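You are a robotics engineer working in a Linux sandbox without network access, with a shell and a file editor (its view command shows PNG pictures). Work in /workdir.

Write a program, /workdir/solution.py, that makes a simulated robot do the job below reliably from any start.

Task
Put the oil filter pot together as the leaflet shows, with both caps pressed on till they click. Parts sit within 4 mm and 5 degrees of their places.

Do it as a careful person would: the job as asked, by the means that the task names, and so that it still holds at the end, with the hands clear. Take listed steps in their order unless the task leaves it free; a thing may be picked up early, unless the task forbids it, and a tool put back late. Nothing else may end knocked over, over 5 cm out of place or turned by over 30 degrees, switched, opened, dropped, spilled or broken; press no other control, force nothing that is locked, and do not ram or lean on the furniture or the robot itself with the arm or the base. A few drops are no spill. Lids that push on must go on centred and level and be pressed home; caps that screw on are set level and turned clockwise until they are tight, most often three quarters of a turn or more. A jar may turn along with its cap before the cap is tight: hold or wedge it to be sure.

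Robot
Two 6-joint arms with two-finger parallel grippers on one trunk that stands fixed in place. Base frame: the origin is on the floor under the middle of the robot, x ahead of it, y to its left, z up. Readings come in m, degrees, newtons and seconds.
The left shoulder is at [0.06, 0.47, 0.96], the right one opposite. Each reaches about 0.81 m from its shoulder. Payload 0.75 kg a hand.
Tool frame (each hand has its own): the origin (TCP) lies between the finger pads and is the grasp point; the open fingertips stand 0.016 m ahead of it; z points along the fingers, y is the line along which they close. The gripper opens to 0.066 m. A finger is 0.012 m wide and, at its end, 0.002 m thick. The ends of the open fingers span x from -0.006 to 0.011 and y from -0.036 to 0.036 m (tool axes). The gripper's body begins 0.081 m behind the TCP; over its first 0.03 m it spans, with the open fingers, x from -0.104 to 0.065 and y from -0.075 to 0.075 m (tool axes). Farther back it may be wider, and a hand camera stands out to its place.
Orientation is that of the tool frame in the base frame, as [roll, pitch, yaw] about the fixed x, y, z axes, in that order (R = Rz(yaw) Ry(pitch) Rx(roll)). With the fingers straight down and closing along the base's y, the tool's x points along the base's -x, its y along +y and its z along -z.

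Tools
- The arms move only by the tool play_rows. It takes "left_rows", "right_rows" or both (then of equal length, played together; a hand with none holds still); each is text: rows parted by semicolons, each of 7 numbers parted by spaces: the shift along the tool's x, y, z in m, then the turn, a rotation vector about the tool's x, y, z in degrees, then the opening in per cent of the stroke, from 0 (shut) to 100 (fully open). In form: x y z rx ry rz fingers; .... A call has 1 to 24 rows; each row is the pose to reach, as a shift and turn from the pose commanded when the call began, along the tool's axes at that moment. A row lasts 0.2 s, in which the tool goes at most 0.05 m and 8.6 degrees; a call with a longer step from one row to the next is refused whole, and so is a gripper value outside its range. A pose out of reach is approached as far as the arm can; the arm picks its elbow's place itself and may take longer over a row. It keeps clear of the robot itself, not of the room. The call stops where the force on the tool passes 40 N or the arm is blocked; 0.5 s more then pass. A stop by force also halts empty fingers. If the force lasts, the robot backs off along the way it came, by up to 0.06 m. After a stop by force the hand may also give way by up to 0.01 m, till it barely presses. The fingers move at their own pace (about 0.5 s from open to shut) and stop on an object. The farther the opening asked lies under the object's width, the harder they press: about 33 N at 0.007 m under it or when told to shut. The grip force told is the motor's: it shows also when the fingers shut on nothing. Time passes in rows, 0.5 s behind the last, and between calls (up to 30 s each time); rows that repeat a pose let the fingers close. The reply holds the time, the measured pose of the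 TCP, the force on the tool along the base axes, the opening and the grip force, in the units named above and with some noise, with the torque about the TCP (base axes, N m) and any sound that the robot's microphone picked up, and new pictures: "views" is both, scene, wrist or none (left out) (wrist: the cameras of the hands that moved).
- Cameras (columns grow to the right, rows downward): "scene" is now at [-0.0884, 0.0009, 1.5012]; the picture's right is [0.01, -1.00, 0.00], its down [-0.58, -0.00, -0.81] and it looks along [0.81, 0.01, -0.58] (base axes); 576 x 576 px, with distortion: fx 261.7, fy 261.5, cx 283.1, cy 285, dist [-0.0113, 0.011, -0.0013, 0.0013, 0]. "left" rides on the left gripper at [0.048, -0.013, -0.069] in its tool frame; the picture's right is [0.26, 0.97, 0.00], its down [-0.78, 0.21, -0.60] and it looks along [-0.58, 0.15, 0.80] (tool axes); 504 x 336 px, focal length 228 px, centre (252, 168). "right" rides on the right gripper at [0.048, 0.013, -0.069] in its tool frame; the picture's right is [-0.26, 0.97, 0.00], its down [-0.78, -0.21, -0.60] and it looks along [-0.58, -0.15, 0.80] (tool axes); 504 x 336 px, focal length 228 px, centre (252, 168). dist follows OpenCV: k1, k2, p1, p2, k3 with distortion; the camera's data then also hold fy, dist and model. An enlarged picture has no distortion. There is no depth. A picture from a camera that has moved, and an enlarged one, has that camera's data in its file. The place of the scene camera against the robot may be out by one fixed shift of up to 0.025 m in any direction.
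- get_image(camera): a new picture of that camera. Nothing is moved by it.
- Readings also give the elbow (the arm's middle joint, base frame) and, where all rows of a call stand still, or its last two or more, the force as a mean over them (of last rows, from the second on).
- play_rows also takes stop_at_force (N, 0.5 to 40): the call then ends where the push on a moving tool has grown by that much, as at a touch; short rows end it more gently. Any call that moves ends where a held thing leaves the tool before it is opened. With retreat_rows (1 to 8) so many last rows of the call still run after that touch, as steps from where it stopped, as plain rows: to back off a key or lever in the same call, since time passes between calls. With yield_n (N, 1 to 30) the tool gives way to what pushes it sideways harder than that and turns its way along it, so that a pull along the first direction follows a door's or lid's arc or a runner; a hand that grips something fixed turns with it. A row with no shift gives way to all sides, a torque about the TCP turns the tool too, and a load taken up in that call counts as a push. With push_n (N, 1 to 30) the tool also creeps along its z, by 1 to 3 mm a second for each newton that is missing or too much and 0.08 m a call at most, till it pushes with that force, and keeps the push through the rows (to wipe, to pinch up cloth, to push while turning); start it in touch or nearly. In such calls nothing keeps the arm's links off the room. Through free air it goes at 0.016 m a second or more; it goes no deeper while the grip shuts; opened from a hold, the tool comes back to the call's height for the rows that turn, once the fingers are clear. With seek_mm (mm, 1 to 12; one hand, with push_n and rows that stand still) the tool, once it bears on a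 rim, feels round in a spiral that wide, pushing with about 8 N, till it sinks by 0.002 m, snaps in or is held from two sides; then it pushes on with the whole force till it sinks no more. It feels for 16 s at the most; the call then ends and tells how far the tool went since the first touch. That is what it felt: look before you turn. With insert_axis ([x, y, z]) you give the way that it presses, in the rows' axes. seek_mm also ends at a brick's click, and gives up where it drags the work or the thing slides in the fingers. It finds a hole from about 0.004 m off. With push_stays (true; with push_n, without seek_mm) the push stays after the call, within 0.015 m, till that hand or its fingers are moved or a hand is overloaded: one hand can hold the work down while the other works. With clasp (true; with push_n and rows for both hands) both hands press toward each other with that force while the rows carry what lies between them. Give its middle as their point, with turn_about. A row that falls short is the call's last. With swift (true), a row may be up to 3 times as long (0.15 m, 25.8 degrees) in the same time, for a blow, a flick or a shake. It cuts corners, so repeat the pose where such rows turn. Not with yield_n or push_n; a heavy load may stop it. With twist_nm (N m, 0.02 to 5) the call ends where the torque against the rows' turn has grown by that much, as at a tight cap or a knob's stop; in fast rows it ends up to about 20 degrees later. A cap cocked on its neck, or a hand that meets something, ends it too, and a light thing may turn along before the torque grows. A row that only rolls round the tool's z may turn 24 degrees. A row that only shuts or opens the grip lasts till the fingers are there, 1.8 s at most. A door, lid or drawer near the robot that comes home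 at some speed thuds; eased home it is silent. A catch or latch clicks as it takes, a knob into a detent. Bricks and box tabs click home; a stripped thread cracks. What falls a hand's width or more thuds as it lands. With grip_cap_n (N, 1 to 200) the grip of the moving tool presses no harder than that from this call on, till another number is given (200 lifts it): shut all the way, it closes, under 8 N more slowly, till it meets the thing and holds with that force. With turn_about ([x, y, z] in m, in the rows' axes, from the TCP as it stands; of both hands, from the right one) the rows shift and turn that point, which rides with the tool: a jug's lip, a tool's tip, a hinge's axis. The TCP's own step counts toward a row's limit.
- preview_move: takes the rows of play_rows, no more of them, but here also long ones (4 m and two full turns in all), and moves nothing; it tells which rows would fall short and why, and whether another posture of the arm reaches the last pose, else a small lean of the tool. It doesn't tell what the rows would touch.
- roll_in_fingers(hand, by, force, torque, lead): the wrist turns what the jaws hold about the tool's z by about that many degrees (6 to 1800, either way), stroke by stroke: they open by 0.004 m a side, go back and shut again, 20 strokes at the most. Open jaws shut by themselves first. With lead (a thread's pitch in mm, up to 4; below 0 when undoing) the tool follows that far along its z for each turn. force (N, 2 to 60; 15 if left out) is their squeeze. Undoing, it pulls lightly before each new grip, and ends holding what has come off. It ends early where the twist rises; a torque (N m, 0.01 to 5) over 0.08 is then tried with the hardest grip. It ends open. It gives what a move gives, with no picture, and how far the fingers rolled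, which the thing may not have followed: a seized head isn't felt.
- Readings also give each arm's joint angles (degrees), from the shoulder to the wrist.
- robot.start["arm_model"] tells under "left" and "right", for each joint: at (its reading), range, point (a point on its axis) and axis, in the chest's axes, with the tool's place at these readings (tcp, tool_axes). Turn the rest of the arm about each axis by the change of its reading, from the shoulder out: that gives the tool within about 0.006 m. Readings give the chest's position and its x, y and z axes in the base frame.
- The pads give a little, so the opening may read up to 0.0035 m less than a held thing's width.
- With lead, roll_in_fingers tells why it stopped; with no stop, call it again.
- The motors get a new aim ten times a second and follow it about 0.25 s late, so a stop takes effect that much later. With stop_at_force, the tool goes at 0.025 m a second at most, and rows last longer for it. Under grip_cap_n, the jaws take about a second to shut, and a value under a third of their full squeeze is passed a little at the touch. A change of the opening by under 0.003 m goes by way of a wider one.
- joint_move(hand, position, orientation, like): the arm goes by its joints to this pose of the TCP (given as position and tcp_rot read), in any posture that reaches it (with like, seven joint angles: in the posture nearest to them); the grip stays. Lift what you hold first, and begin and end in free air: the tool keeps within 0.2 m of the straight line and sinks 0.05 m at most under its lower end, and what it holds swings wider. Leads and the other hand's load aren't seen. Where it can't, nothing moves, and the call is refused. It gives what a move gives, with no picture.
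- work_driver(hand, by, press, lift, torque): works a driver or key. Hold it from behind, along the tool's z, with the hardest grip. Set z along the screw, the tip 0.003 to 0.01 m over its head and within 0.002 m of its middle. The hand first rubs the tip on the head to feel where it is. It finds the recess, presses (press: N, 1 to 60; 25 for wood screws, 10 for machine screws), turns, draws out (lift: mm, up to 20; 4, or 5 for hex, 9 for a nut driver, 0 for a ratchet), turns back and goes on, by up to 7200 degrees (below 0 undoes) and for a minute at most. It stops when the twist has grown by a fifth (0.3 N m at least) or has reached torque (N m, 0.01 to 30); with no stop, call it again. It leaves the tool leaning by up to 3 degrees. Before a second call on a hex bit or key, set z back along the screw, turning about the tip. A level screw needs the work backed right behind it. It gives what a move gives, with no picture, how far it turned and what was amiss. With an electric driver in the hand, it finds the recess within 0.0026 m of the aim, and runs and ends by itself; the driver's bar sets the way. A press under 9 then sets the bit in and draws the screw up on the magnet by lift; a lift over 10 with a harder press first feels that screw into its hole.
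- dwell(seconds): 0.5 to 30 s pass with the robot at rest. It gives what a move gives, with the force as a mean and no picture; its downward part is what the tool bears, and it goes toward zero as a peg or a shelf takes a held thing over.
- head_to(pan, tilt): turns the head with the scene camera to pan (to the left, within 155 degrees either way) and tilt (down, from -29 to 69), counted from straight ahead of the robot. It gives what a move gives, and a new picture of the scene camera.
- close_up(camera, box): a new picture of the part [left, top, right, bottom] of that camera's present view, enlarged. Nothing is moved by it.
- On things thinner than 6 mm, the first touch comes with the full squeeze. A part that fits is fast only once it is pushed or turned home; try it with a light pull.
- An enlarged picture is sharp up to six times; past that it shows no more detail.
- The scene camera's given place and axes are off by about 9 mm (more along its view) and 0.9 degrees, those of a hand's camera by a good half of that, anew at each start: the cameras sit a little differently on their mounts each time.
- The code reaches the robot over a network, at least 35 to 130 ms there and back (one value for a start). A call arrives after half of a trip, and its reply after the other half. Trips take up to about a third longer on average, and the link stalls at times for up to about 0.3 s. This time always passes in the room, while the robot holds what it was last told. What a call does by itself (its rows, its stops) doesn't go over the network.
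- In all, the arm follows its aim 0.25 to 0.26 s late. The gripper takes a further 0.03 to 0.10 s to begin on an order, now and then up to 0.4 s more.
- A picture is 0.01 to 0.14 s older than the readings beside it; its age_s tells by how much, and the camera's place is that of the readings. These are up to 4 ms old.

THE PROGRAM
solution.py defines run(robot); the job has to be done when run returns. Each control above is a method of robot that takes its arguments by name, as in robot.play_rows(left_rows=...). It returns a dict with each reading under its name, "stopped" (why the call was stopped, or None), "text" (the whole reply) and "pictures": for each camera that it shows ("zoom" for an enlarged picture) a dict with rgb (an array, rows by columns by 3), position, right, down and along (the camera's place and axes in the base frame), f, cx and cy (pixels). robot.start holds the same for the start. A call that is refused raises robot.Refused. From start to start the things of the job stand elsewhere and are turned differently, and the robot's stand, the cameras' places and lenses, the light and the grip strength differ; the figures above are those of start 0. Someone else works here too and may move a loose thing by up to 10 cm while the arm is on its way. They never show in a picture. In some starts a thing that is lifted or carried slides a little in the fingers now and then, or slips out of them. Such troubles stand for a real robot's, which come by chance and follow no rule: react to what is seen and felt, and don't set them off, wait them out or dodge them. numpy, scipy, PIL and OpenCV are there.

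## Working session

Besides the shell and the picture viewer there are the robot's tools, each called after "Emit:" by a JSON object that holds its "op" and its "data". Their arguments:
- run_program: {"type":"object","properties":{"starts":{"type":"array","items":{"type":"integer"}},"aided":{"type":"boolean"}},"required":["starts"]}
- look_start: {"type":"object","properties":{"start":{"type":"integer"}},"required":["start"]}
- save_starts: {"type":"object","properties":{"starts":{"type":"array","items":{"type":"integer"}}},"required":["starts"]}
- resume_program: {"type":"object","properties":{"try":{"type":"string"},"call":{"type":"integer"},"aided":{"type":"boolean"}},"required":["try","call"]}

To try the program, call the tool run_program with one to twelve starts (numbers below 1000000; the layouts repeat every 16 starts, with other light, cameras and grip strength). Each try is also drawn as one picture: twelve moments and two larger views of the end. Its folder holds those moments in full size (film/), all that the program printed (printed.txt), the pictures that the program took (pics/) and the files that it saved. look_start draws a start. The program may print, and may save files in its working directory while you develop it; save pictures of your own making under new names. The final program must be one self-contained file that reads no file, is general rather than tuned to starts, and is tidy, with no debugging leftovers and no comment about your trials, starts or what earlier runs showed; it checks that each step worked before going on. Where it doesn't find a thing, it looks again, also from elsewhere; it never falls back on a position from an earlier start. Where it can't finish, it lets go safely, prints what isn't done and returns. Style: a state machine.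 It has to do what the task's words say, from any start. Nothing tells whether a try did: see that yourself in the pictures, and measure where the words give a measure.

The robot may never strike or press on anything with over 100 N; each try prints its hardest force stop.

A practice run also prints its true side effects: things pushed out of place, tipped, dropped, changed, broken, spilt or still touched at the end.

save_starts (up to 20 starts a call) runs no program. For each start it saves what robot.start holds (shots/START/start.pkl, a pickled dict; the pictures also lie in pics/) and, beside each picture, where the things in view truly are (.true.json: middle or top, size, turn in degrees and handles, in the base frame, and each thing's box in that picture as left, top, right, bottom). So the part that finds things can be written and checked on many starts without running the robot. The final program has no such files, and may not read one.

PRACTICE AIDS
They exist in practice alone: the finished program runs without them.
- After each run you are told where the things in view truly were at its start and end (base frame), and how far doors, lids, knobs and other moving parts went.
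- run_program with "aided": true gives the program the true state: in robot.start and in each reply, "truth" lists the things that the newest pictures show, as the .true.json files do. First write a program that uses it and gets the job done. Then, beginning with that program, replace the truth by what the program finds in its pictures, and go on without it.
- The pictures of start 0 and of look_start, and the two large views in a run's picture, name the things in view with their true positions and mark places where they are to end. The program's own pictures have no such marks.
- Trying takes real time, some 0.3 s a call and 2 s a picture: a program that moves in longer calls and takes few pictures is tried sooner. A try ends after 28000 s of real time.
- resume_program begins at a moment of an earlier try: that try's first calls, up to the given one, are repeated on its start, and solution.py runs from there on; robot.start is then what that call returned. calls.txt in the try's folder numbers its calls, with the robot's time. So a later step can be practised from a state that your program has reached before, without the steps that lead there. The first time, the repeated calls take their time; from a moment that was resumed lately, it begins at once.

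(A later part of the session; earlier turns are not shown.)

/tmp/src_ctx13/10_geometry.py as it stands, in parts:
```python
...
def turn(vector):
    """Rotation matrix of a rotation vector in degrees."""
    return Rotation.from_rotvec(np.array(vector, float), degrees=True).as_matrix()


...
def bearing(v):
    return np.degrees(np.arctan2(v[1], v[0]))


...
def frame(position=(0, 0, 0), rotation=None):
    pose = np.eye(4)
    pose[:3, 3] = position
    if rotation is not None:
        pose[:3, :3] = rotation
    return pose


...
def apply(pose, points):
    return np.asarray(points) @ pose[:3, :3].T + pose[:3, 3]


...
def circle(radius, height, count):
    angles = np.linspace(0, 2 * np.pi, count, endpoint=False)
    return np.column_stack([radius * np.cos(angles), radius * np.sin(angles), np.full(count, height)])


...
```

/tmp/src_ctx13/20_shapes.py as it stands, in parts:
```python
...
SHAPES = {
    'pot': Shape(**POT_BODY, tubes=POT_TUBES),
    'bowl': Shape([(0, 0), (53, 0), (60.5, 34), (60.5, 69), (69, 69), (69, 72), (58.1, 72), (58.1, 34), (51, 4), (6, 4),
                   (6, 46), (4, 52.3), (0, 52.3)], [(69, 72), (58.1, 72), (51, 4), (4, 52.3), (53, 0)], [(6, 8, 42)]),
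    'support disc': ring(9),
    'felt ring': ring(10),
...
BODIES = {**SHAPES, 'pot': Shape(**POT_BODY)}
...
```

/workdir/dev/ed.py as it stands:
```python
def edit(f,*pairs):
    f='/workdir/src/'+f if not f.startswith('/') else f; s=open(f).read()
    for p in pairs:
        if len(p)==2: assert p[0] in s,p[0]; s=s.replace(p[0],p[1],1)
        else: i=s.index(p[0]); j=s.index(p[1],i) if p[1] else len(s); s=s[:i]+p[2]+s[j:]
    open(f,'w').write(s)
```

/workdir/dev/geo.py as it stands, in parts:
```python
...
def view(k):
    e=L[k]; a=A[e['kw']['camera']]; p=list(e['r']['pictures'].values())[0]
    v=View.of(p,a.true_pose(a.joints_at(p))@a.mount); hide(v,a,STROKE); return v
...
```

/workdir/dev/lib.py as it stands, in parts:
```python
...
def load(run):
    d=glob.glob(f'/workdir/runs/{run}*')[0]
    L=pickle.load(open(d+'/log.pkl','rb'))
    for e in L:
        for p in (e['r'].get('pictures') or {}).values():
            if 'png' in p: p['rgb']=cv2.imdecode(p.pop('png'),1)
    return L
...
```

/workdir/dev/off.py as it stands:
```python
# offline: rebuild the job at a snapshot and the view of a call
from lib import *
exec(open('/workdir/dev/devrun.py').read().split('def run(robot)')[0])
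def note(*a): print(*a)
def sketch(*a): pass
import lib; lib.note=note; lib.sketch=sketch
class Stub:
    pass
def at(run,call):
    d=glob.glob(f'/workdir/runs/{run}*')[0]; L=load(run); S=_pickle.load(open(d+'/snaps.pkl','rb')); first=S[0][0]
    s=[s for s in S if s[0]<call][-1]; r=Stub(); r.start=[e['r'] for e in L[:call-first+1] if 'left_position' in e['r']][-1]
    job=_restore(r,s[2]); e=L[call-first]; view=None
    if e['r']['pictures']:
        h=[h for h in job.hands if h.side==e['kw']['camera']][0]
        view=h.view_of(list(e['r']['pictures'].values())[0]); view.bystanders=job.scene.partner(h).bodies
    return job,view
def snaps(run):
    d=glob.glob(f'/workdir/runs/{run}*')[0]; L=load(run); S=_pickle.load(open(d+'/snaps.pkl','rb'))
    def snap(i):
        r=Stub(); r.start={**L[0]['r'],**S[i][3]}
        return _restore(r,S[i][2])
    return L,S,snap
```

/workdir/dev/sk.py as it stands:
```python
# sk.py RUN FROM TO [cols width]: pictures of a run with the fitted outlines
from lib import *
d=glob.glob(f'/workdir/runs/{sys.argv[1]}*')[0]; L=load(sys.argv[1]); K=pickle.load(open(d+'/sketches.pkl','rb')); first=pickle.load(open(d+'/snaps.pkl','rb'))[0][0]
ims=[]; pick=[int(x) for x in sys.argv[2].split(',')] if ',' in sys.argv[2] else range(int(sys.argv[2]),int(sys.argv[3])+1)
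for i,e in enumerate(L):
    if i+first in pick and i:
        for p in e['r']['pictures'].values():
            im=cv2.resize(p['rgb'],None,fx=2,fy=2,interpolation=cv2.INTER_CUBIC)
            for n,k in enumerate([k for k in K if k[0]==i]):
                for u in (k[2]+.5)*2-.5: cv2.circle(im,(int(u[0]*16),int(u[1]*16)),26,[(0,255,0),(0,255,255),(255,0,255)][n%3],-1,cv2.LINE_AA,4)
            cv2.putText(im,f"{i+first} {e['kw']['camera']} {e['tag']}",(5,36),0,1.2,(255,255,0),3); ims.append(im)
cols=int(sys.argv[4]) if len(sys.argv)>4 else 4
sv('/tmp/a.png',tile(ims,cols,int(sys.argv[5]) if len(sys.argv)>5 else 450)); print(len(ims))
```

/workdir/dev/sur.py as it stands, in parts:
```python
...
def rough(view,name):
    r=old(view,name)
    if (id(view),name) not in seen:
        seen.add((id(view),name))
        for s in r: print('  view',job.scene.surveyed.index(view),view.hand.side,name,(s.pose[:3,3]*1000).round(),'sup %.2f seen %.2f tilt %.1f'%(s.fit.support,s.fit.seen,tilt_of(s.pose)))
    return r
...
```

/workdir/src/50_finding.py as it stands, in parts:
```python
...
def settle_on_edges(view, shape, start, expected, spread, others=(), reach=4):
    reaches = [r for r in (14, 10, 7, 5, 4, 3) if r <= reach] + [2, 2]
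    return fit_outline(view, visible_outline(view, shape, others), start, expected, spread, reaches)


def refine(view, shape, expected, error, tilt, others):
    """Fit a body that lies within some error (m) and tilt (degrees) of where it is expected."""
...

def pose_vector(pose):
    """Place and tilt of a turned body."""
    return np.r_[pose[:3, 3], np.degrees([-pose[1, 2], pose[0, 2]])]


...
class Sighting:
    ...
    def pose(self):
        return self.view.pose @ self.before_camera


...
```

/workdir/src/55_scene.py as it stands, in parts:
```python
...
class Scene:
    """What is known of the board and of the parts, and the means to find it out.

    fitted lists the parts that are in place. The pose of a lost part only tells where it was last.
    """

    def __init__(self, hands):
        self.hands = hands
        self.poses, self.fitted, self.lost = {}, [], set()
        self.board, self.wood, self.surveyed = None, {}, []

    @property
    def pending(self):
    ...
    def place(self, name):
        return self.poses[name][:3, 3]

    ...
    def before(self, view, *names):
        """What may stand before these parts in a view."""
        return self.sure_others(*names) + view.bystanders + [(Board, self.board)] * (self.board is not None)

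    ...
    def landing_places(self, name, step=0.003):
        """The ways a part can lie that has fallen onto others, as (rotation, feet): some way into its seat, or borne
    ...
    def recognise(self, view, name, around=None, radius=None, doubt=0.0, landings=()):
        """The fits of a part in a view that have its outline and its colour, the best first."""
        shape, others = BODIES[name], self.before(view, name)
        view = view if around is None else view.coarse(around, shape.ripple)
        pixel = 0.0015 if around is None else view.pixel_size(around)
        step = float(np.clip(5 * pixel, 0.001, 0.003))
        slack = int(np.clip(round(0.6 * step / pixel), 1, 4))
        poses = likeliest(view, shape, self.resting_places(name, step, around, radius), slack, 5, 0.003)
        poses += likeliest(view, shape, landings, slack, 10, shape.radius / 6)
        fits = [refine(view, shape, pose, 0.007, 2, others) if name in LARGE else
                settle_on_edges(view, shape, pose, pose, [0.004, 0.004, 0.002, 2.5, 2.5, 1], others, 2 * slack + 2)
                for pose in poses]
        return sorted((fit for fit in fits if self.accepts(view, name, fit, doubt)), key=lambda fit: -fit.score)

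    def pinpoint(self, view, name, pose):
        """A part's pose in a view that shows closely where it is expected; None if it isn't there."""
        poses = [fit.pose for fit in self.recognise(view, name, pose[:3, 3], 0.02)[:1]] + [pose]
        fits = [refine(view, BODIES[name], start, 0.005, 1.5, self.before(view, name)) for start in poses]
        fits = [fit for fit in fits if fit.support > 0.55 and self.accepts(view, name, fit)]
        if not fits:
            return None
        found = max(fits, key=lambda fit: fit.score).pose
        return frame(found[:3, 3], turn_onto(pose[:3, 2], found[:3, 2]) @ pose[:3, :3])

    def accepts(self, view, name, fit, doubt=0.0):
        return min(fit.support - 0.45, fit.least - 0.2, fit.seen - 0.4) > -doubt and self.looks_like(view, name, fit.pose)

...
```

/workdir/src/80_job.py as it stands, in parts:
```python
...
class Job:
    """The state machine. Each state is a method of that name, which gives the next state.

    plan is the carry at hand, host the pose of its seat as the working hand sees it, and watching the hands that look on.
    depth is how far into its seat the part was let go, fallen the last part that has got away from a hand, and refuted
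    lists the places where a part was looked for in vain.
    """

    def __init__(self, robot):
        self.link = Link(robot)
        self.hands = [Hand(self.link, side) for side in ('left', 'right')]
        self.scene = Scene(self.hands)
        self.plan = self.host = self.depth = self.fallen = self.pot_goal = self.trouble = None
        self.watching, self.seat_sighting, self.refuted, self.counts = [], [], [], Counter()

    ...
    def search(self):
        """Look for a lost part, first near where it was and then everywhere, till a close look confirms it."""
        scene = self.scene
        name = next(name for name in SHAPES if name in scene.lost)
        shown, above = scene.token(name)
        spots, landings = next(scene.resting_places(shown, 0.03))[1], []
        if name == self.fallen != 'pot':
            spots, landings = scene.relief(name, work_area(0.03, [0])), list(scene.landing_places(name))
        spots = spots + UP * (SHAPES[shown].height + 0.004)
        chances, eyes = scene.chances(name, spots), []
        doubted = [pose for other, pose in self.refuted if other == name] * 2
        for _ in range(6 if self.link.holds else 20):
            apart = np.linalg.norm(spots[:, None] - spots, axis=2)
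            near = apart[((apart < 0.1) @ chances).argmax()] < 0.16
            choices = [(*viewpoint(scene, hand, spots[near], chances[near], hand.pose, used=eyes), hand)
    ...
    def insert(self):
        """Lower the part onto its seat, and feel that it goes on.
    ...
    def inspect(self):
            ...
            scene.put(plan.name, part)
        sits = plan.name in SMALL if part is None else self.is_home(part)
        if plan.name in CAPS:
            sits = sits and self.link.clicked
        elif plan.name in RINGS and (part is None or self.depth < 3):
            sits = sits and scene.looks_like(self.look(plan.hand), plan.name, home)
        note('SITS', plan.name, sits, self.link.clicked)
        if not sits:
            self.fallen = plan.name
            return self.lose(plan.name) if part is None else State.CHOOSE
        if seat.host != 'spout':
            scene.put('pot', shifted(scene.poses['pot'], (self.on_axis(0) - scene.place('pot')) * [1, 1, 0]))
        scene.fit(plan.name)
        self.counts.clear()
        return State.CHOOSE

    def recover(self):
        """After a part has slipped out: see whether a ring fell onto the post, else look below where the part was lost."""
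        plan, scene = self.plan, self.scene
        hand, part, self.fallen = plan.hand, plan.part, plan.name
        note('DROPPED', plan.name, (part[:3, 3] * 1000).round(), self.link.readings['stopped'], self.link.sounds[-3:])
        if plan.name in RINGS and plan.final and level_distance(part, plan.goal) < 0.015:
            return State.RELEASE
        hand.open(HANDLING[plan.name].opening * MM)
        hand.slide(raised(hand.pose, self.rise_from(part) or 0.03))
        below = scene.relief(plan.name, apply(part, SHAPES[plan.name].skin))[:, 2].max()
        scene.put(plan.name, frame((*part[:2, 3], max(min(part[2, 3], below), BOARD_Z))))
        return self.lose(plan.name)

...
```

View /tmp/a.png

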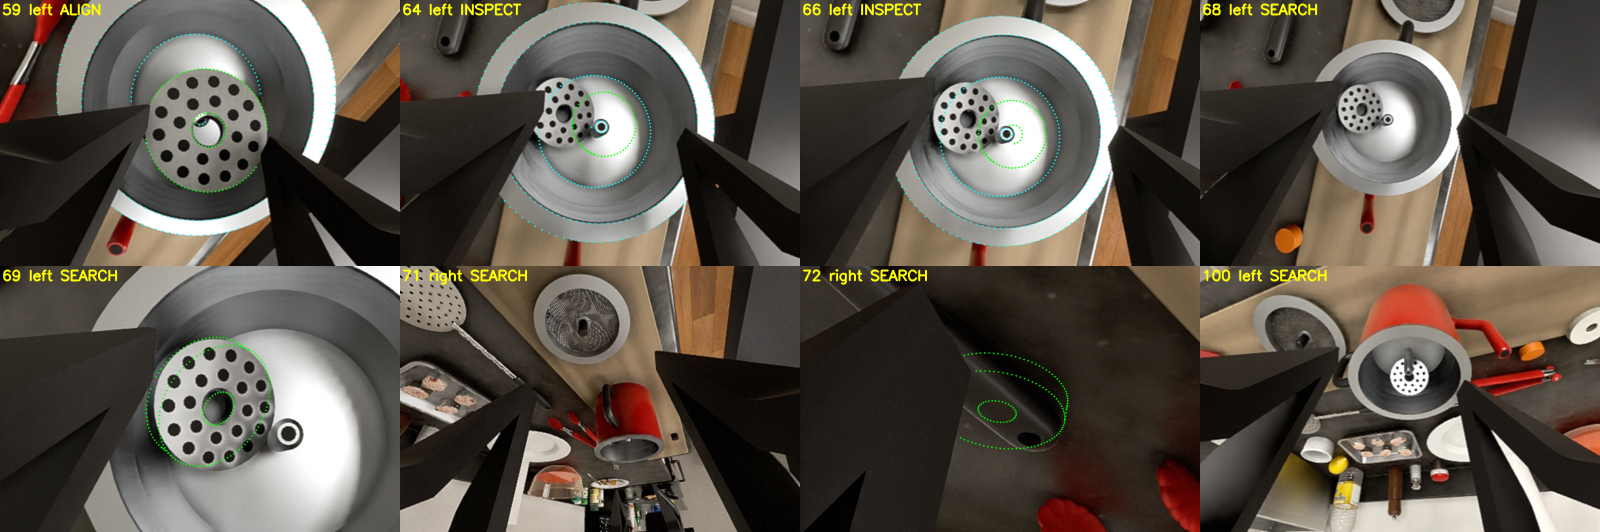

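```bash
cd /workdir && export OMP_NUM_THREADS=1 OPENBLAS_NUM_THREADS=1; sed -n 1,12p runs/042_start59/notes.txt | cut -c1-330; python3 - <<'EOF'
import sys; sys.path.insert(0,'/workdir/dev')
from off import *
L,S,snap=snaps('042_start59')
last={}
for c,e in enumerate(L[:140]):
    for t in e['r'].get('truth') or []:
        if t['name'] in('mesh strainer','oil filter pot'):
            k=(tuple(t['centre']),t['yaw'])
            if last.get(t['name'])!=k: print(c,e['tag'],t['name'],k); last[t['name']]=k
for i,s in enumerate(S):
    if 125<=s[0]<=135:
        j=snap(i); print(s[0],s[1],{n:(j.scene.place(n)*1000).round() for n in('pot','strainer')},round(bearing(j.scene.poses['pot'][:,0])),(j.hands[0].pose[:3,3]*1000).round(),(j.hands[0].errors*[1,1,1,1,1,1,1e3,1e3,1e3]).round(1))
print(L[135]['kw']['left_rows'][:100]); print(L[135]['r']['text'][:600])
EOF
cat src/60_routes.py | sed -n 1,90p
```

```text
0 == CALIBRATE 0s cpu 2
6 == SURVEY 21s cpu 3
25 spout 90 0.94 -0.06
25 votes support disc 4 1.33
25 votes felt ring 4 1.09
25 votes cartridge 4 1.34
25 votes clamp cap 4 1.36
25 votes spout cap 9 0.79
25 {'strainer': [390.0, -110.0, 926.0], 'pot': [406.0, 105.0, 926.0], 'lid': [389.0, -281.0, 926.0], 'bowl': [345.0, 517.0, 926.0], 'support disc': [432.0, 285.0, 925.0], 'felt ring': [443.0, 370.0, 925.0], 'cartridge': [346.0, 369.0, 923.0], 'clamp cap': [531.0, 391.0, 915.0], 'spout cap': [283.0, 284.0, 914.0]} set()
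25 == CHOOSE 352s cpu 64
25 PLAN bowl left True 1.6 lean 10 [406. 105. 982.]
25 == APPROACH 360s cpu 66
0 None oil filter pot ((0.403, 0.116, 0.988), -90.0)
0 None mesh strainer ((0.387, -0.099, 0.941), -90.0)
129 GRASP mesh strainer ((0.422, -0.059, 0.941), -90.0)
133 GRASP mesh strainer ((0.426, -0.054, 0.941), -90.0)
134 GRASP mesh strainer ((0.428, -0.052, 0.956), -90.0)
135 CARRY oil filter pot ((0.4, 0.181, 0.988), -106.0)
135 CARRY mesh strainer ((0.363, 0.113, 1.123), 114.0)
136 RECOVER mesh strainer ((0.199, 0.248, 0.876), -100.0)
137 RECOVER mesh strainer ((0.241, 0.241, 0.015), -102.0)
125 CHOOSE {'pot': array([404., 105., 926.]), 'strainer': array([ 390., -110.,  926.])} 90 [ 405.  103. 1063.] [-1.2  0.2 -0.1  6.7 -1.9  1.   0.2  0.4 -0. ]
125 APPROACH {'pot': array([404., 105., 926.]), 'strainer': array([ 390., -110.,  926.])} 90 [ 405.  103. 1063.] [-1.2  0.2 -0.1  6.7 -1.9  1.   0.2  0.4 -0. ]
128 GRASP {'pot': array([404., 105., 926.]), 'strainer': array([ 385., -111.,  921.])} 90 [ 374. -100. 1007.] [-1.2  0.2 -0.1  6.7 -1.9  1.   0.2  0.4 -0. ]
134 CARRY {'pot': array([404., 105., 926.]), 'strainer': array([ 385., -111.,  921.])} 90 [ 384. -109.  965.] [-1.2  0.2 -0.1  6.7 -1.9  1.   0.2  0.4 -0. ]
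135 RECOVER {'pot': array([404., 105., 926.]), 'strainer': array([ 385., -110.,  937.])} 90 [ 385.  137. 1181.] [-1.2  0.2 -0.1  6.7 -1.9  1.   0.2  0.4 -0. ]
-0.01903 0.00610 -0.03246 0.81275 -3.20727 -0.99017 0.00000; -0.03065 0.00887 -0.05582 1.47114 -5.46
time_s: 250.2
left_position: [0.3863, 0.1466, 1.1698]
left_tcp_rot: [179.9, 29.5, 60.0]
left_ft_force: [6.9, -4.3, 4.4]
left_ft_torque: [0.09, 0.02, -0.05]
left_finger_gap: 0.002
left_finger_force: 32.9
left_joint angles: [32.4, 23.9, 0.0, 39.7, 31.9, 111.6, -74.4]
left_elbow: [0.2079, 0.376, 1.2098]
right_position: [0.2945, -0.3554, 1.3232]
right_tcp_rot: [179.2, 65.3, -157.9]
right_ft_force: [-0.4, 0.6, 1.2]
right_ft_torque: [0.02, 0.08, 0.03]
right_finger_gap: 0.066
right_finger_force: 0.1
right_joint angles: [32.9, -42.0, 0.0, 94.2, -10.0, 63.3, 9.0]
right_elbow: [-0.0709, -0.555, 1.223]
l


# ---------------------------------------------------------------- keeping clear, and choosing where to look from

# Boxes in the board's frame: the counter and the board, both a little low so that fingertips may come near them,
# then the room kept for the low and the tall things behind the board and for the leaflet beside it.
ROOM = np.array([[(-0.14, 1), (-2, 2), (-1, COUNTER_Z - BOARD_Z - 0.004)],
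                 [(-0.1, 0.1), (-0.47, 0.47), (-1, -0.004)],
                 [(0.175, 1), (-2, 2), (-1, 0.015)],
                 [(0.27, 1), (-2, 2), (-1, 0.35)],
                 [(-0.1, 0.13), (-1, -0.505), (-1, 0.26)]])


def clearance(scene, hand, tools, gap, bodies, load=None):
    """How far a hand, its forearm and its load stay from the room and from the bodies, at each of the tool poses."""
    shape = hand_shape(round(gap / MM))
    skin = np.vstack([shape.skin] + ([apply(load.in_hand, SHAPES[load.name].skin)] if load else []))
    padding = np.r_[shape.padding, np.zeros(len(skin) - len(shape.skin)), np.full(6, 0.035)]
    tools = np.asarray(tools)
    points = np.hstack([apply_each(tools, skin), np.linspace(hand.elbow(tools), hand.wrist(tools), 6, axis=1)])
    x, y, z = points = np.ascontiguousarray(points.reshape(-1, 3).T, np.float32)
    bounds, local = list(zip(points.min(1), points.max(1))), into(scene.board, points.T)
    distance = reduce(np.minimum, [box_distance(local, box) for box in ROOM])
    for body, pose in bodies:
        middle, reach = apply(pose, body.middle), float(body.ball + FAR)
        if box_distance(middle, bounds) < reach:
            x0, y0, z0 = middle.tolist()
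            near = np.flatnonzero((x - x0) ** 2 + (y - y0) ** 2 + (z - z0) ** 2 < reach ** 2)
            margin = 0.012 if isinstance(body, HandShape) else 0.0
            distance[near] = np.minimum(distance[near], body.distance(into(pose, points.take(near, 1).T)) - margin)
    return np.minimum((distance.reshape(len(tools), -1) - padding).min(1), FAR)


def lifted(hand, pose, height):
    """The joints for a pose so much higher, drawn in toward the shoulder and leaning out as far as the reach demands."""
    pose = raised(pose, height)
    inward = unit((hand.shoulder - pose[:3, 3]) * [1, 1, 0])
    poses = np.array([frame(pose[:3, 3] + pull * inward, turn(np.cross(UP, inward) * lean) @ pose[:3, :3])
                      for pull in sorted(span(0.2, 0.01), key=abs) for lean in (0, np.clip(600 * pull, 0, 15))])
    poses = poses[hand.leeway(poses) > 1]
    return hand.joints_for(poses[0]) if len(poses) else None


def sidestep(scene, hand, pose, gap, bodies, load):
    """A pose itself if there is room to rise from it, else the one beside it that has the most."""
    shifts = np.vstack([np.zeros(3), circle(0.02, 0, 12), circle(0.04, 0, 12)])
    shifts = shifts[(hand.leeway(np.array([shifted(pose, shift) for shift in shifts])) > 1) | ~shifts.any(1)]
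    steps = [(0.5, 0)] + [(1, height) for height in np.arange(0, 0.14, 0.015)]
    tools = [shifted(pose, share * shift + UP * height) for shift in shifts for share, height in steps]
    rooms = clearance(scene, hand, tools, gap, bodies, load).reshape(len(shifts), -1)
    merits = np.minimum(rooms.min(1), 0.012) + np.minimum(rooms[:, :2].min(1), 0.008) - 0.1 * np.linalg.norm(shifts, axis=1)
    return shifted(pose, shifts[merits.argmax()])


def route(scene, hand, ends, gap, bodies, load):
    """The lowest way between two poses that keeps clear of the bodies, as its corners' joints, and by how much it does.

    It rises from the one end, goes across and sinks to the other; if need be, with a step aside at the ends.
    """
    heights = 0, 0.04, 0.08, 0.13, 0.19, 0.26
    at_ends = clearance(scene, hand, ends, gap, bodies, load)

    @lru_cache(maxsize=None)
    def corner(end, aside, height):
        if height:
            return lifted(hand, hand.true_pose(corner(end, aside, 0)), height)
        return hand.joints_for(sidestep(scene, hand, ends[end], gap, bodies, load) if aside else ends[end])

    @lru_cache(maxsize=None)
    def spare(first, second):
        a, b = corner(*first), corner(*second)
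        if a is None or b is None:
            return -np.inf
        tools = [hand.true_pose(joints) for joints in np.linspace(a, b, int(np.abs(a - b).max() / 3) + 5)]
        from_ends = np.array([[separation(tool, end)[0] for end in ends] for tool in tools])
        rooms = clearance(scene, hand, tools, gap, bodies, load)
        wanted = np.minimum((at_ends + 0.2 * from_ends).min(1), 0.022) - 0.003
        return (rooms - wanted + 3 * np.minimum(rooms - np.minimum(wanted, 0.004), 0)).min()

    best, most = None, -np.inf
    for aside, (up, down) in product((0, 1), sorted(product(heights, heights), key=lambda pair: sum(pair) + max(pair))):
        way = list(dict.fromkeys([(0, 0, 0), (0, aside, 0), (0, aside, up), (1, aside, down), (1, aside, 0), (1, 0, 0)]))
        least = min(map(spare, way, way[1:]))
        if least > most + 0.001:
            best, most = [corner(*place) for place in way[1:]], least
        if most >= -0.001:
            break
    return best, most
```

```bash
cd /workdir && export OMP_NUM_THREADS=1 OPENBLAS_NUM_THREADS=1; python3 dev/sk.py 042_start59 128,139,140,143 0 4 400; cp /tmp/a.png /tmp/b.png; python3 dev/sk.py 042_start67 38,39,41,42,58,59,61,63 0 4 400;  python3 -c "
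import cv2,numpy as np
a=cv2.imread('/tmp/a.png');b=cv2.imread('/tmp/b.png');cv2.imwrite('/tmp/a.png',np.vstack([b,a]))"; awk '$1>=117 && $1<=215' runs/042_start67/notes.txt | grep -E "PLAN|closely left bowl \[|down|lift|DROP|SITS" | cut -c1-140 | head -20
```

```text
4
8
157 closely left bowl [ 0.7 -0.3 -0.9  0.2 -0.2]
157 PLAN bowl left True 1.9 lean 20 [468. 117. 982.]
159 closely left bowl [-0.5 -3.5 -4.3 -0.3 -0. ]
164 down False [ 0.  -0.8  3.3] 0.0109 True
164 lift [-8.  5.]
183 SITS bowl True False
183 PLAN support disc left True 3.6 lean 15 [ 468.  115. 1022.]
189 down False [-0.2  0.   1.6] 0.0512 True
189 lift [12. 29.]
201 SITS support disc True False
201 PLAN felt ring left True 3.4 lean 15 [ 467.  113. 1022.]
208 down False [ 0.7  0.4 -0.3] 0.0528 True
208 lift [11. 23.]
```

View /tmp/a.png

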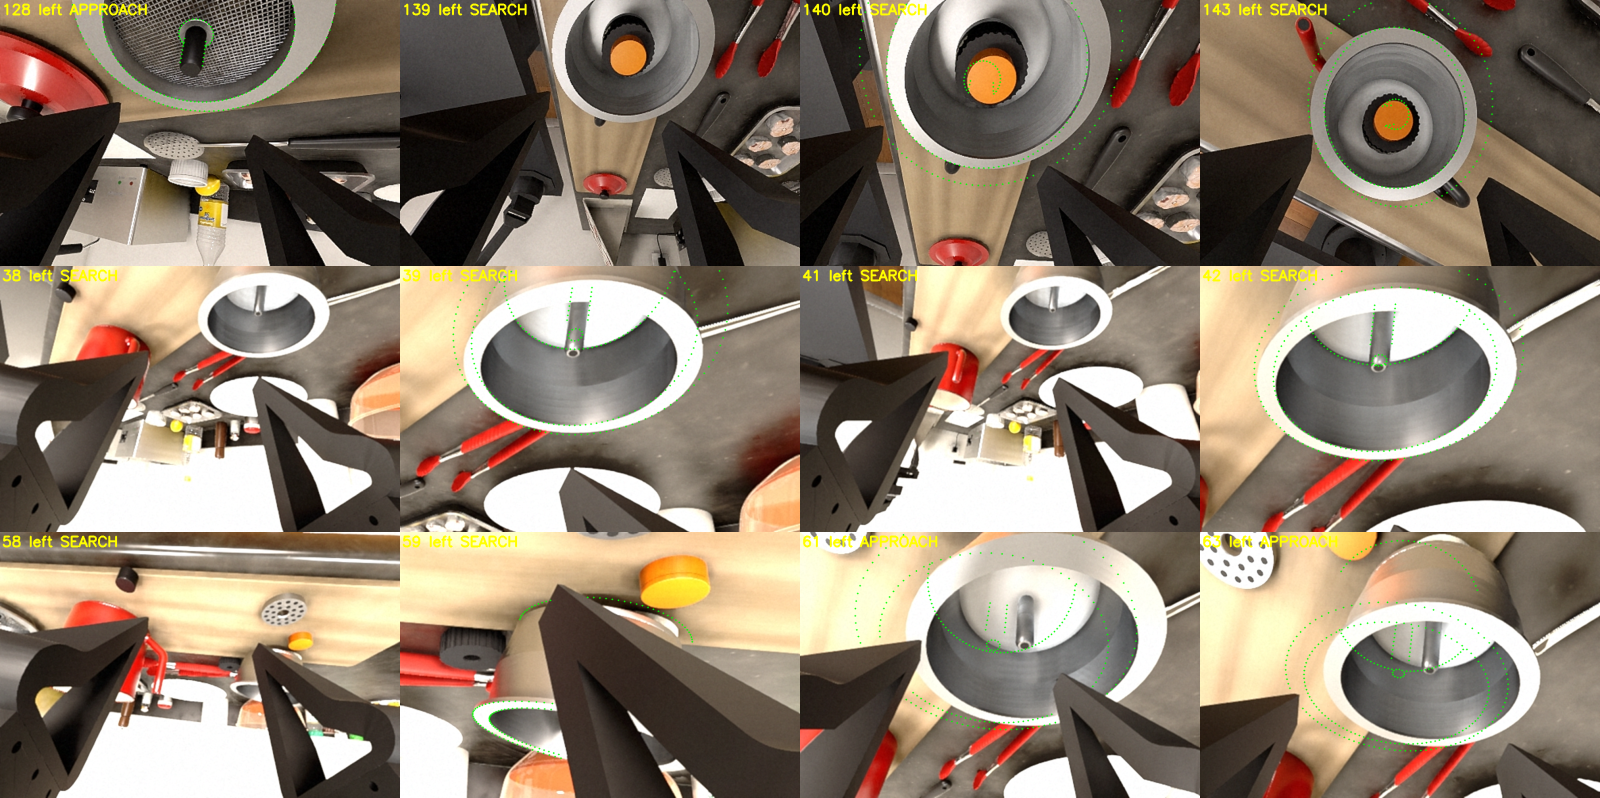

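```bash
cd /workdir/dev && export OMP_NUM_THREADS=1 OPENBLAS_NUM_THREADS=1; cat > /tmp/e.py <<'EOF'
import sys; sys.path.insert(0,'/workdir/dev')
from ed import edit
edit('50_finding.py',
("""def pose_vector(pose):
""","""def refine_aslant(view, shape, rough, others):
    \"\"\"Fit a body whose tilt and distance are known only roughly.\"\"\"
    middle = apply(rough, shape.middle)
    coarse = view.coarse(middle, max(shape.radius / 50, shape.ripple))
    rotations = [turn(vector) @ rough[:3, :3] for vector in [np.zeros(3), *circle(9, 0, 6)]]
    starts = [frame(middle + share * (middle - view.eye) - rotation @ shape.middle, rotation)
              for rotation in rotations for share in (-0.07, 0, 0.07)]
    fits = [settle_on_edges(coarse, shape, start, start, [0.02] * 3 + [10, 10, 1], others, 7) for start in starts]
    return refine(view, shape, max(fits, key=lambda fit: fit.score).pose, 0.004, 3, others)


def pose_vector(pose):
"""))
edit('55_scene.py',
("""        poses = [fit.pose for fit in self.recognise(view, name, pose[:3, 3], 0.02)[:1]] + [pose]
""","""        found = max(fits""","""        shape, others = BODIES[name], self.before(view, name)
        poses = [fit.pose for fit in self.recognise(view, name, pose[:3, 3], 0.02)[:1]] + [pose]
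        fits = [refine(view, shape, start, 0.005, 1.5, others) for start in poses]
        fits = [fit for fit in fits if fit.support > 0.55 and self.accepts(view, name, fit)]
        if name == self.fallen:
            fit = refine_aslant(view, shape, pose, others)
            fits += [fit] * (fit.support > 0.6 and self.accepts(view, name, fit))
        if not fits:
            return None
"""),
("""    fitted lists the parts that are in place. The pose of a lost part only tells where it was last.
""","""    fitted lists the parts that are in place, and fallen is the last part that has got away from a hand.
    The pose of a lost part only tells where it was last.
"""),
("""        self.poses, self.fitted, self.lost = {}, [], set()
""","""        self.poses, self.fitted, self.lost, self.fallen = {}, [], set(), None
"""))
edit('80_job.py',
("""    depth is how far into its seat the part was let go, fallen the last part that has got away from a hand, and refuted
    lists the places where a part was looked for in vain.
""","""    depth is how far into its seat the part was let go, and refuted lists the places where a part was looked for in vain.
"""),
("self.depth = self.fallen = self.pot_goal","self.depth = self.pot_goal"),
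("if name == self.fallen != 'pot':","if name == scene.fallen != 'pot':"),
("            self.fallen = plan.name\n","            scene.fallen = plan.name\n"),
("hand, part, self.fallen = plan.hand","hand, part, scene.fallen = plan.hand"))
EOF
python3 /tmp/e.py; ./mk.sh; grep -n "fallen" ../src/*.py | cut -c1-140; sed -n 1,200p devrun.py | grep -n "_restore" -A22 | head -60
```

```text
../src/55_scene.py:8:    fitted lists the parts that are in place, and fallen is the last part that has got away from a hand.
../src/55_scene.py:14:        self.poses, self.fitted, self.lost, self.fallen = {}, [], set(), None
../src/55_scene.py:209:        """The ways a part can lie that has fallen onto others, as (rotation, feet): some way into its seat, or borne
../src/55_scene.py:253:        if name == self.fallen:
../src/80_job.py:334:        if name == scene.fallen != 'pot':
../src/80_job.py:578:            scene.fallen = plan.name
../src/80_job.py:589:        hand, part, scene.fallen = plan.hand, plan.part, plan.name
53:def _restore(robot, blob):
54-    d = _pickle.loads(blob); start = robot.start
55-    robot.start = {**start, 'pictures': {s: dict(position=[0, 0, 0], right=[1, 0, 0], down=[0, 1, 0], along=[0, 0, 1]) for s in ('left', 'right')}}
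56-    job = Job(robot)
57-    for h, v in zip(job.hands, d['hands']): vars(h).update(v)
58-    vars(job.scene).update(d['scene']); vars(job.link).update(d['link']); vars(job).update({k: _thaw(v, job) for k, v in d['job'].items()})
59-    return job
60-def run(robot):
61-    global _rec, _first
62-    _rec = Recorder(robot); t0 = _time.time()
63-    try:
64-        if 'RESUME' in globals():
65-            _first, state, blob, readings = _pickle.loads(_b64.b64decode(RESUME)); state = State[state]
66-            if 'left_position' not in _rec.start: _rec.start = {**readings, **_rec.start}
67:            job = _restore(_rec, blob)
68-        else: job, state = Job(_rec), State.CALIBRATE
69-        while state is not State.DONE:
70-            _rec.tag = state.name; _rec.snaps.append((len(_rec.log) - 1 + _first, state.name, _snap(job), {k: v for k, v in job.link.readings.items() if k != 'pictures'}))
71-            note('==', state.name, '%.0fs cpu %.0f' % (_time.time() - t0, _time.process_time()))
72-            if 'STOP' in globals() and STOP(job, state): break
73-            state = job.step(state)
74-        note('END', job.trouble)
75-    except Exception:
76-        note(_tb.format_exc()); raise
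77-    finally: _rec.save()
```

```bash
cd /workdir/dev && export OMP_NUM_THREADS=1 OPENBLAS_NUM_THREADS=1; cat > /tmp/t4.py <<'EOF'
import sys; sys.path.insert(0,'/workdir/dev')
from off import *
import time
run,name=sys.argv[1:3]; L=load(run); land=None
pv=lambda p:(np.r_[apply(p,SHAPES[name].middle)*1e3,pose_vector(p)[3:]]).round(0)
for c in map(int,sys.argv[3:]):
    job,view=at(run,c); sc=job.scene; sc.fallen=name
    land=land or list(sc.landing_places(name))
    fits=sc.recognise(view,name,doubt=.1,landings=land)
    print(run,c,[(round(f.support,2),pv(f.pose)) for f in fits[:2]])
    for k,f in enumerate(fits[:2]):
        if 'box' not in L[c+1+k]['kw']: break
        _,v=at(run,c+1+k); t=time.time()
        g=refine_aslant(v,BODIES[name],f.pose,sc.before(v,name)); t=time.time()-t
        p=sc.pinpoint(v,name,f.pose)
        print('   ',c+1+k,'aslant %.2f %.2f %.2f'%(g.support,g.least,g.seen),pv(g.pose),sc.accepts(v,name,g),'%.1fs'%t,'->',p is not None and pv(p))
EOF
(python3 /tmp/t4.py 042_start54 'support disc' 68 71 100 112; python3 /tmp/t4.py 042_start59 strainer 139 142 146 ) > /tmp/o1 2>&1 & python3 /tmp/t4.py 042_start67 bowl 38 41 45 58 > /tmp/o2 2>&1; wait; cat /tmp/o1 /tmp/o2
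```

```text
042_start54 68 [(0.41, array([ 505.,  118., 1005.,  -18.,  -40.])), (0.36, array([ 505.,  120., 1006.,   18.,  -40.]))]
Traceback (most recent call last):
  File "/tmp/t4.py", line 15, in <module>
    p=sc.pinpoint(v,name,f.pose)
  File "/workdir/src/55_scene.py", line 255, in pinpoint
    fits += [fit] * (fit.support > 0.6 and self.accepts(view, name, fit))
            ~~~~~~^~~~~~~~~~~~~~~~~~~~~~~~~~~~~~~~~~~~~~~~~~~~~~~~~~~~~~~
TypeError: can't multiply sequence by non-int of type 'numpy.bool'
042_start59 139 [(0.36, array([ 395.,  182., 1072.,   -9.,   -5.]))]
Traceback (most recent call last):
  File "/tmp/t4.py", line 15, in <module>
    p=sc.pinpoint(v,name,f.pose)
  File "/workdir/src/55_scene.py", line 255, in pinpoint
    fits += [fit] * (fit.support > 0.6 and self.accepts(view, name, fit))
            ~~~~~~^~~~~~~~~~~~~~~~~~~~~~~~~~~~~~~~~~~~~~~~~~~~~~~~~~~~~~~
TypeError: can't multiply sequence by non-int of type 'numpy.bool'
042_start67 38 [(0.48, array([525., 426., 980.,   5.,  -4.]))]
Traceback (most recent call last):
  File "/tmp/t4.py", line 15, in <module>
    p=sc.pinpoint(v,name,f.pose)
  File "/workdir/src/55_scene.py", line 255, in pinpoint
    fits += [fit] * (fit.support > 0.6 and self.accepts(view, name, fit))
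            ~~~~~~^~~~~~~~~~~~~~~~~~~~~~~~~~~~~~~~~~~~~~~~~~~~~~~~~~~~~~~
TypeError: can't multiply sequence by non-int of type 'numpy.bool'
```

```bash
cd /workdir/dev && export OMP_NUM_THREADS=1 OPENBLAS_NUM_THREADS=1; cat > /tmp/e.py <<'EOF'
import sys; sys.path.insert(0,'/workdir/dev')
from ed import edit
edit('55_scene.py',
("""        fits = [fit for fit in fits if fit.support > 0.55 and self.accepts(view, name, fit)]
        if name == self.fallen:
            fit = refine_aslant(view, shape, pose, others)
            fits += [fit] * (fit.support > 0.6 and self.accepts(view, name, fit))
""","""        if name == self.fallen:
            fits.append(refine_aslant(view, shape, pose, others))
        fits = [fit for fit in fits if fit.support > 0.55 and self.accepts(view, name, fit)]
"""))
EOF
python3 /tmp/e.py; ./mk.sh
(python3 /tmp/t4.py 042_start54 'support disc' 68 71 100 112; python3 /tmp/t4.py 042_start59 strainer 139 142 146 ) > /tmp/o1 2>&1 & python3 /tmp/t4.py 042_start67 bowl 38 41 45 58 > /tmp/o2 2>&1; wait; cat /tmp/o1 /tmp/o2
```

```text
042_start54 68 [(0.41, array([ 505.,  118., 1005.,  -18.,  -40.])), (0.36, array([ 505.,  120., 1006.,   18.,  -40.]))]
    69 aslant 0.79 0.76 0.85 [ 504.  118. 1002.   -1.  -29.] True 2.4s -> [ 504.  118. 1002.   -1.  -29.]
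    70 aslant 0.81 0.75 0.85 [ 504.  118. 1003.   -1.  -29.] True 2.3s -> [ 504.  118. 1003.   -1.  -29.]
042_start54 71 [(0.43, array([660.,  51., 918.,   1.,   1.]))]
    72 aslant 0.21 0.17 0.69 [637.  22. 942.   5.   1.] False 1.3s -> False
042_start54 100 [(0.84, array([ 500.,  117., 1009.,  -18.,  -39.])), (0.8, array([ 499.,  117., 1010.,  -17.,  -44.]))]
    101 aslant 0.74 0.72 0.88 [ 504.  116. 1003.  -12.  -38.] True 1.9s -> [ 504.  116. 1003.  -12.  -38.]
    102 aslant 0.80 0.77 0.89 [ 504.  116. 1003.  -12.  -39.] True 2.0s -> [ 504.  116. 1003.  -12.  -39.]
042_start54 112 [(0.37, array([445., -57., 952.,  -8.,  -1.]))]
    113 aslant 0.30 0.24 1.00 [443. -59. 953.  -3.  -1.] False 1.4s -> False
042_start59 139 [(0.36, array([ 395.,  182., 1072.,   -9.,   -5.]))]
    140 aslant 0.44 0.39 0.73 [ 400.  171. 1054.    1.   -2.] False 1.5s -> False
042_start59 142 [(0.35, array([ 394.,  176., 1078.,  -20.,  -25.])), (0.37, array([454., 162., 953.,  -1.,  -1.]))]
    143 aslant 0.40 0.33 0.88 [ 395.  175. 1057.  -18.  -22.] False 1.9s -> False
    144 aslant 0.30 0.22 0.72 [ 432.  162. 1026.    3.   23.] False 1.8s -> False
042_start59 146 [(0.41, array([ 398.,  118., 1067.,   -5.,   -2.])), (0.39, array([ 418.,  117., 1065.,   -3.,    0.]))]
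    147 aslant 0.34 0.18 1.00 [ 404.  117. 1068.   -2.    1.] False 2.2s -> False
    148 aslant 0.33 0.17 1.00 [ 413.  116. 1068.   -2.   -1.] False 2.2s -> False
042_start67 38 [(0.48, array([525., 426., 980.,   5.,  -4.]))]
    39 aslant 0.47 0.23 0.82 [535. 420. 974.   8.   1.] True 1.7s -> False
042_start67 41 [(0.54, array([536., 421., 972.,   6.,   1.])), (0.46, array([527., 431., 981.,   4.,  -2.]))]
    42 aslant 0.81 0.79 0.85 [540. 417. 970.  10.   4.] True 1.7s -> [540. 417. 970.  10.   4.]
    43 aslant 0.49 0.23 0.83 [534. 423. 974.   7.   1.] True 1.5s -> False
042_start67 45 [(0.56, array([533., 422., 982.,  10.,   3.])), (0.51, array([542., 413., 980.,   3.,   4.]))]
    46 aslant 0.71 0.69 0.78 [537. 422. 979.  10.   4.] True 1.3s -> [537. 422. 979.  10.   4.]
042_start67 58 [(0.6, array([532., 410., 970.,   5.,   0.])), (0.54, array([591., 416., 950.,   2.,  -2.]))]
    59 aslant 0.73 0.62 0.50 [536. 411. 973.  10.   4.] True 1.5s -> [536. 411. 973.  10.   4.]
```

```bash
cd /workdir/dev && export OMP_NUM_THREADS=1 OPENBLAS_NUM_THREADS=1; cat > /tmp/e.py <<'EOF'
import sys; sys.path.insert(0,'/workdir/dev')
from ed import edit
edit('50_finding.py',
("""def refine_aslant(""","""def pose_vector(pose):
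""","""def refine_aslant(view, shape, pose, others):
    \"\"\"Fit a body whose place and tilt are known only roughly.\"\"\"
    for tilt in (10, 5):
        middle = apply(pose, shape.middle)
        coarse = view.coarse(middle, max(shape.radius / 60, shape.ripple))
        rotations = [turn(vector) @ pose[:3, :3] for vector in [np.zeros(3), *circle(tilt, 0, 6)]]
        fits = [refine(coarse, shape, frame(middle - rotation @ shape.middle, rotation), 0.012, 8, others)
                for rotation in rotations]
        pose = max(fits, key=lambda fit: fit.score).pose
    return refine(view, shape, pose, 0.004, 3, others)


"""))
EOF
python3 /tmp/e.py; ./mk.sh
(python3 /tmp/t4.py 042_start54 'support disc' 68 100; python3 /tmp/t4.py 042_start59 strainer 139 142 146 ) > /tmp/o1 2>&1 & python3 /tmp/t4.py 042_start67 bowl 38 41 45 58 > /tmp/o2 2>&1; wait; cat /tmp/o1 /tmp/o2
```

```text
042_start54 68 [(0.41, array([ 505.,  118., 1005.,  -18.,  -40.])), (0.36, array([ 505.,  120., 1006.,   18.,  -40.]))]
    69 aslant 0.80 0.76 0.85 [ 504.  118. 1002.   -1.  -29.] True 2.6s -> [ 504.  118. 1002.   -1.  -29.]
    70 aslant 0.80 0.73 0.85 [ 504.  118. 1003.   -1.  -29.] True 3.6s -> [ 504.  118. 1003.   -1.  -29.]
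042_start54 100 [(0.84, array([ 500.,  117., 1009.,  -18.,  -39.])), (0.8, array([ 499.,  117., 1010.,  -17.,  -44.]))]
    101 aslant 0.87 0.82 0.84 [ 503.  116. 1004.   -1.  -28.] True 3.1s -> [ 503.  116. 1004.   -1.  -28.]
    102 aslant 0.83 0.77 0.85 [ 502.  116. 1005.   -1.  -27.] True 2.5s -> [ 502.  116. 1005.   -1.  -27.]
042_start59 139 [(0.36, array([ 395.,  182., 1072.,   -9.,   -5.]))]
    140 aslant 0.37 0.31 0.80 [ 406.  181. 1074.    8.    2.] False 1.8s -> False
042_start59 142 [(0.35, array([ 394.,  176., 1078.,  -20.,  -25.])), (0.37, array([454., 162., 953.,  -1.,  -1.]))]
    143 aslant 0.33 0.24 0.95 [ 389.  177. 1079.  -12.  -34.] False 2.2s -> False
    144 aslant 0.24 0.12 0.63 [443. 170. 987.  -5.  11.] False 2.0s -> False
042_start59 146 [(0.41, array([ 398.,  118., 1067.,   -5.,   -2.])), (0.39, array([ 418.,  117., 1065.,   -3.,    0.]))]
    147 aslant 0.40 0.19 0.94 [ 409.  156. 1054.    0.   -1.] False 2.7s -> False
    148 aslant 0.33 0.20 1.00 [ 404.  113. 1069.   -2.    0.] False 2.0s -> False
042_start67 38 [(0.48, array([525., 426., 980.,   5.,  -4.]))]
    39 aslant 0.73 0.69 0.85 [541. 416. 971.  10.   4.] True 1.8s -> [541. 416. 971.  10.   4.]
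042_start67 41 [(0.54, array([536., 421., 972.,   6.,   1.])), (0.46, array([527., 431., 981.,   4.,  -2.]))]
    42 aslant 0.81 0.79 0.85 [540. 417. 970.  10.   4.] True 1.6s -> [540. 417. 970.  10.   4.]
    43 aslant 0.78 0.75 0.85 [539. 417. 970.  10.   4.] True 1.5s -> [539. 417. 970.  10.   4.]
042_start67 45 [(0.56, array([533., 422., 982.,  10.,   3.])), (0.51, array([542., 413., 980.,   3.,   4.]))]
    46 aslant 0.70 0.69 0.78 [537. 422. 979.  10.   4.] True 1.6s -> [537. 422. 979.  10.   4.]
042_start67 58 [(0.6, array([532., 410., 970.,   5.,   0.])), (0.54, array([591., 416., 950.,   2.,  -2.]))]
    59 aslant 0.73 0.62 0.50 [536. 411. 973.  10.   4.] True 1.7s -> [536. 411. 973.  10.   4.]
```

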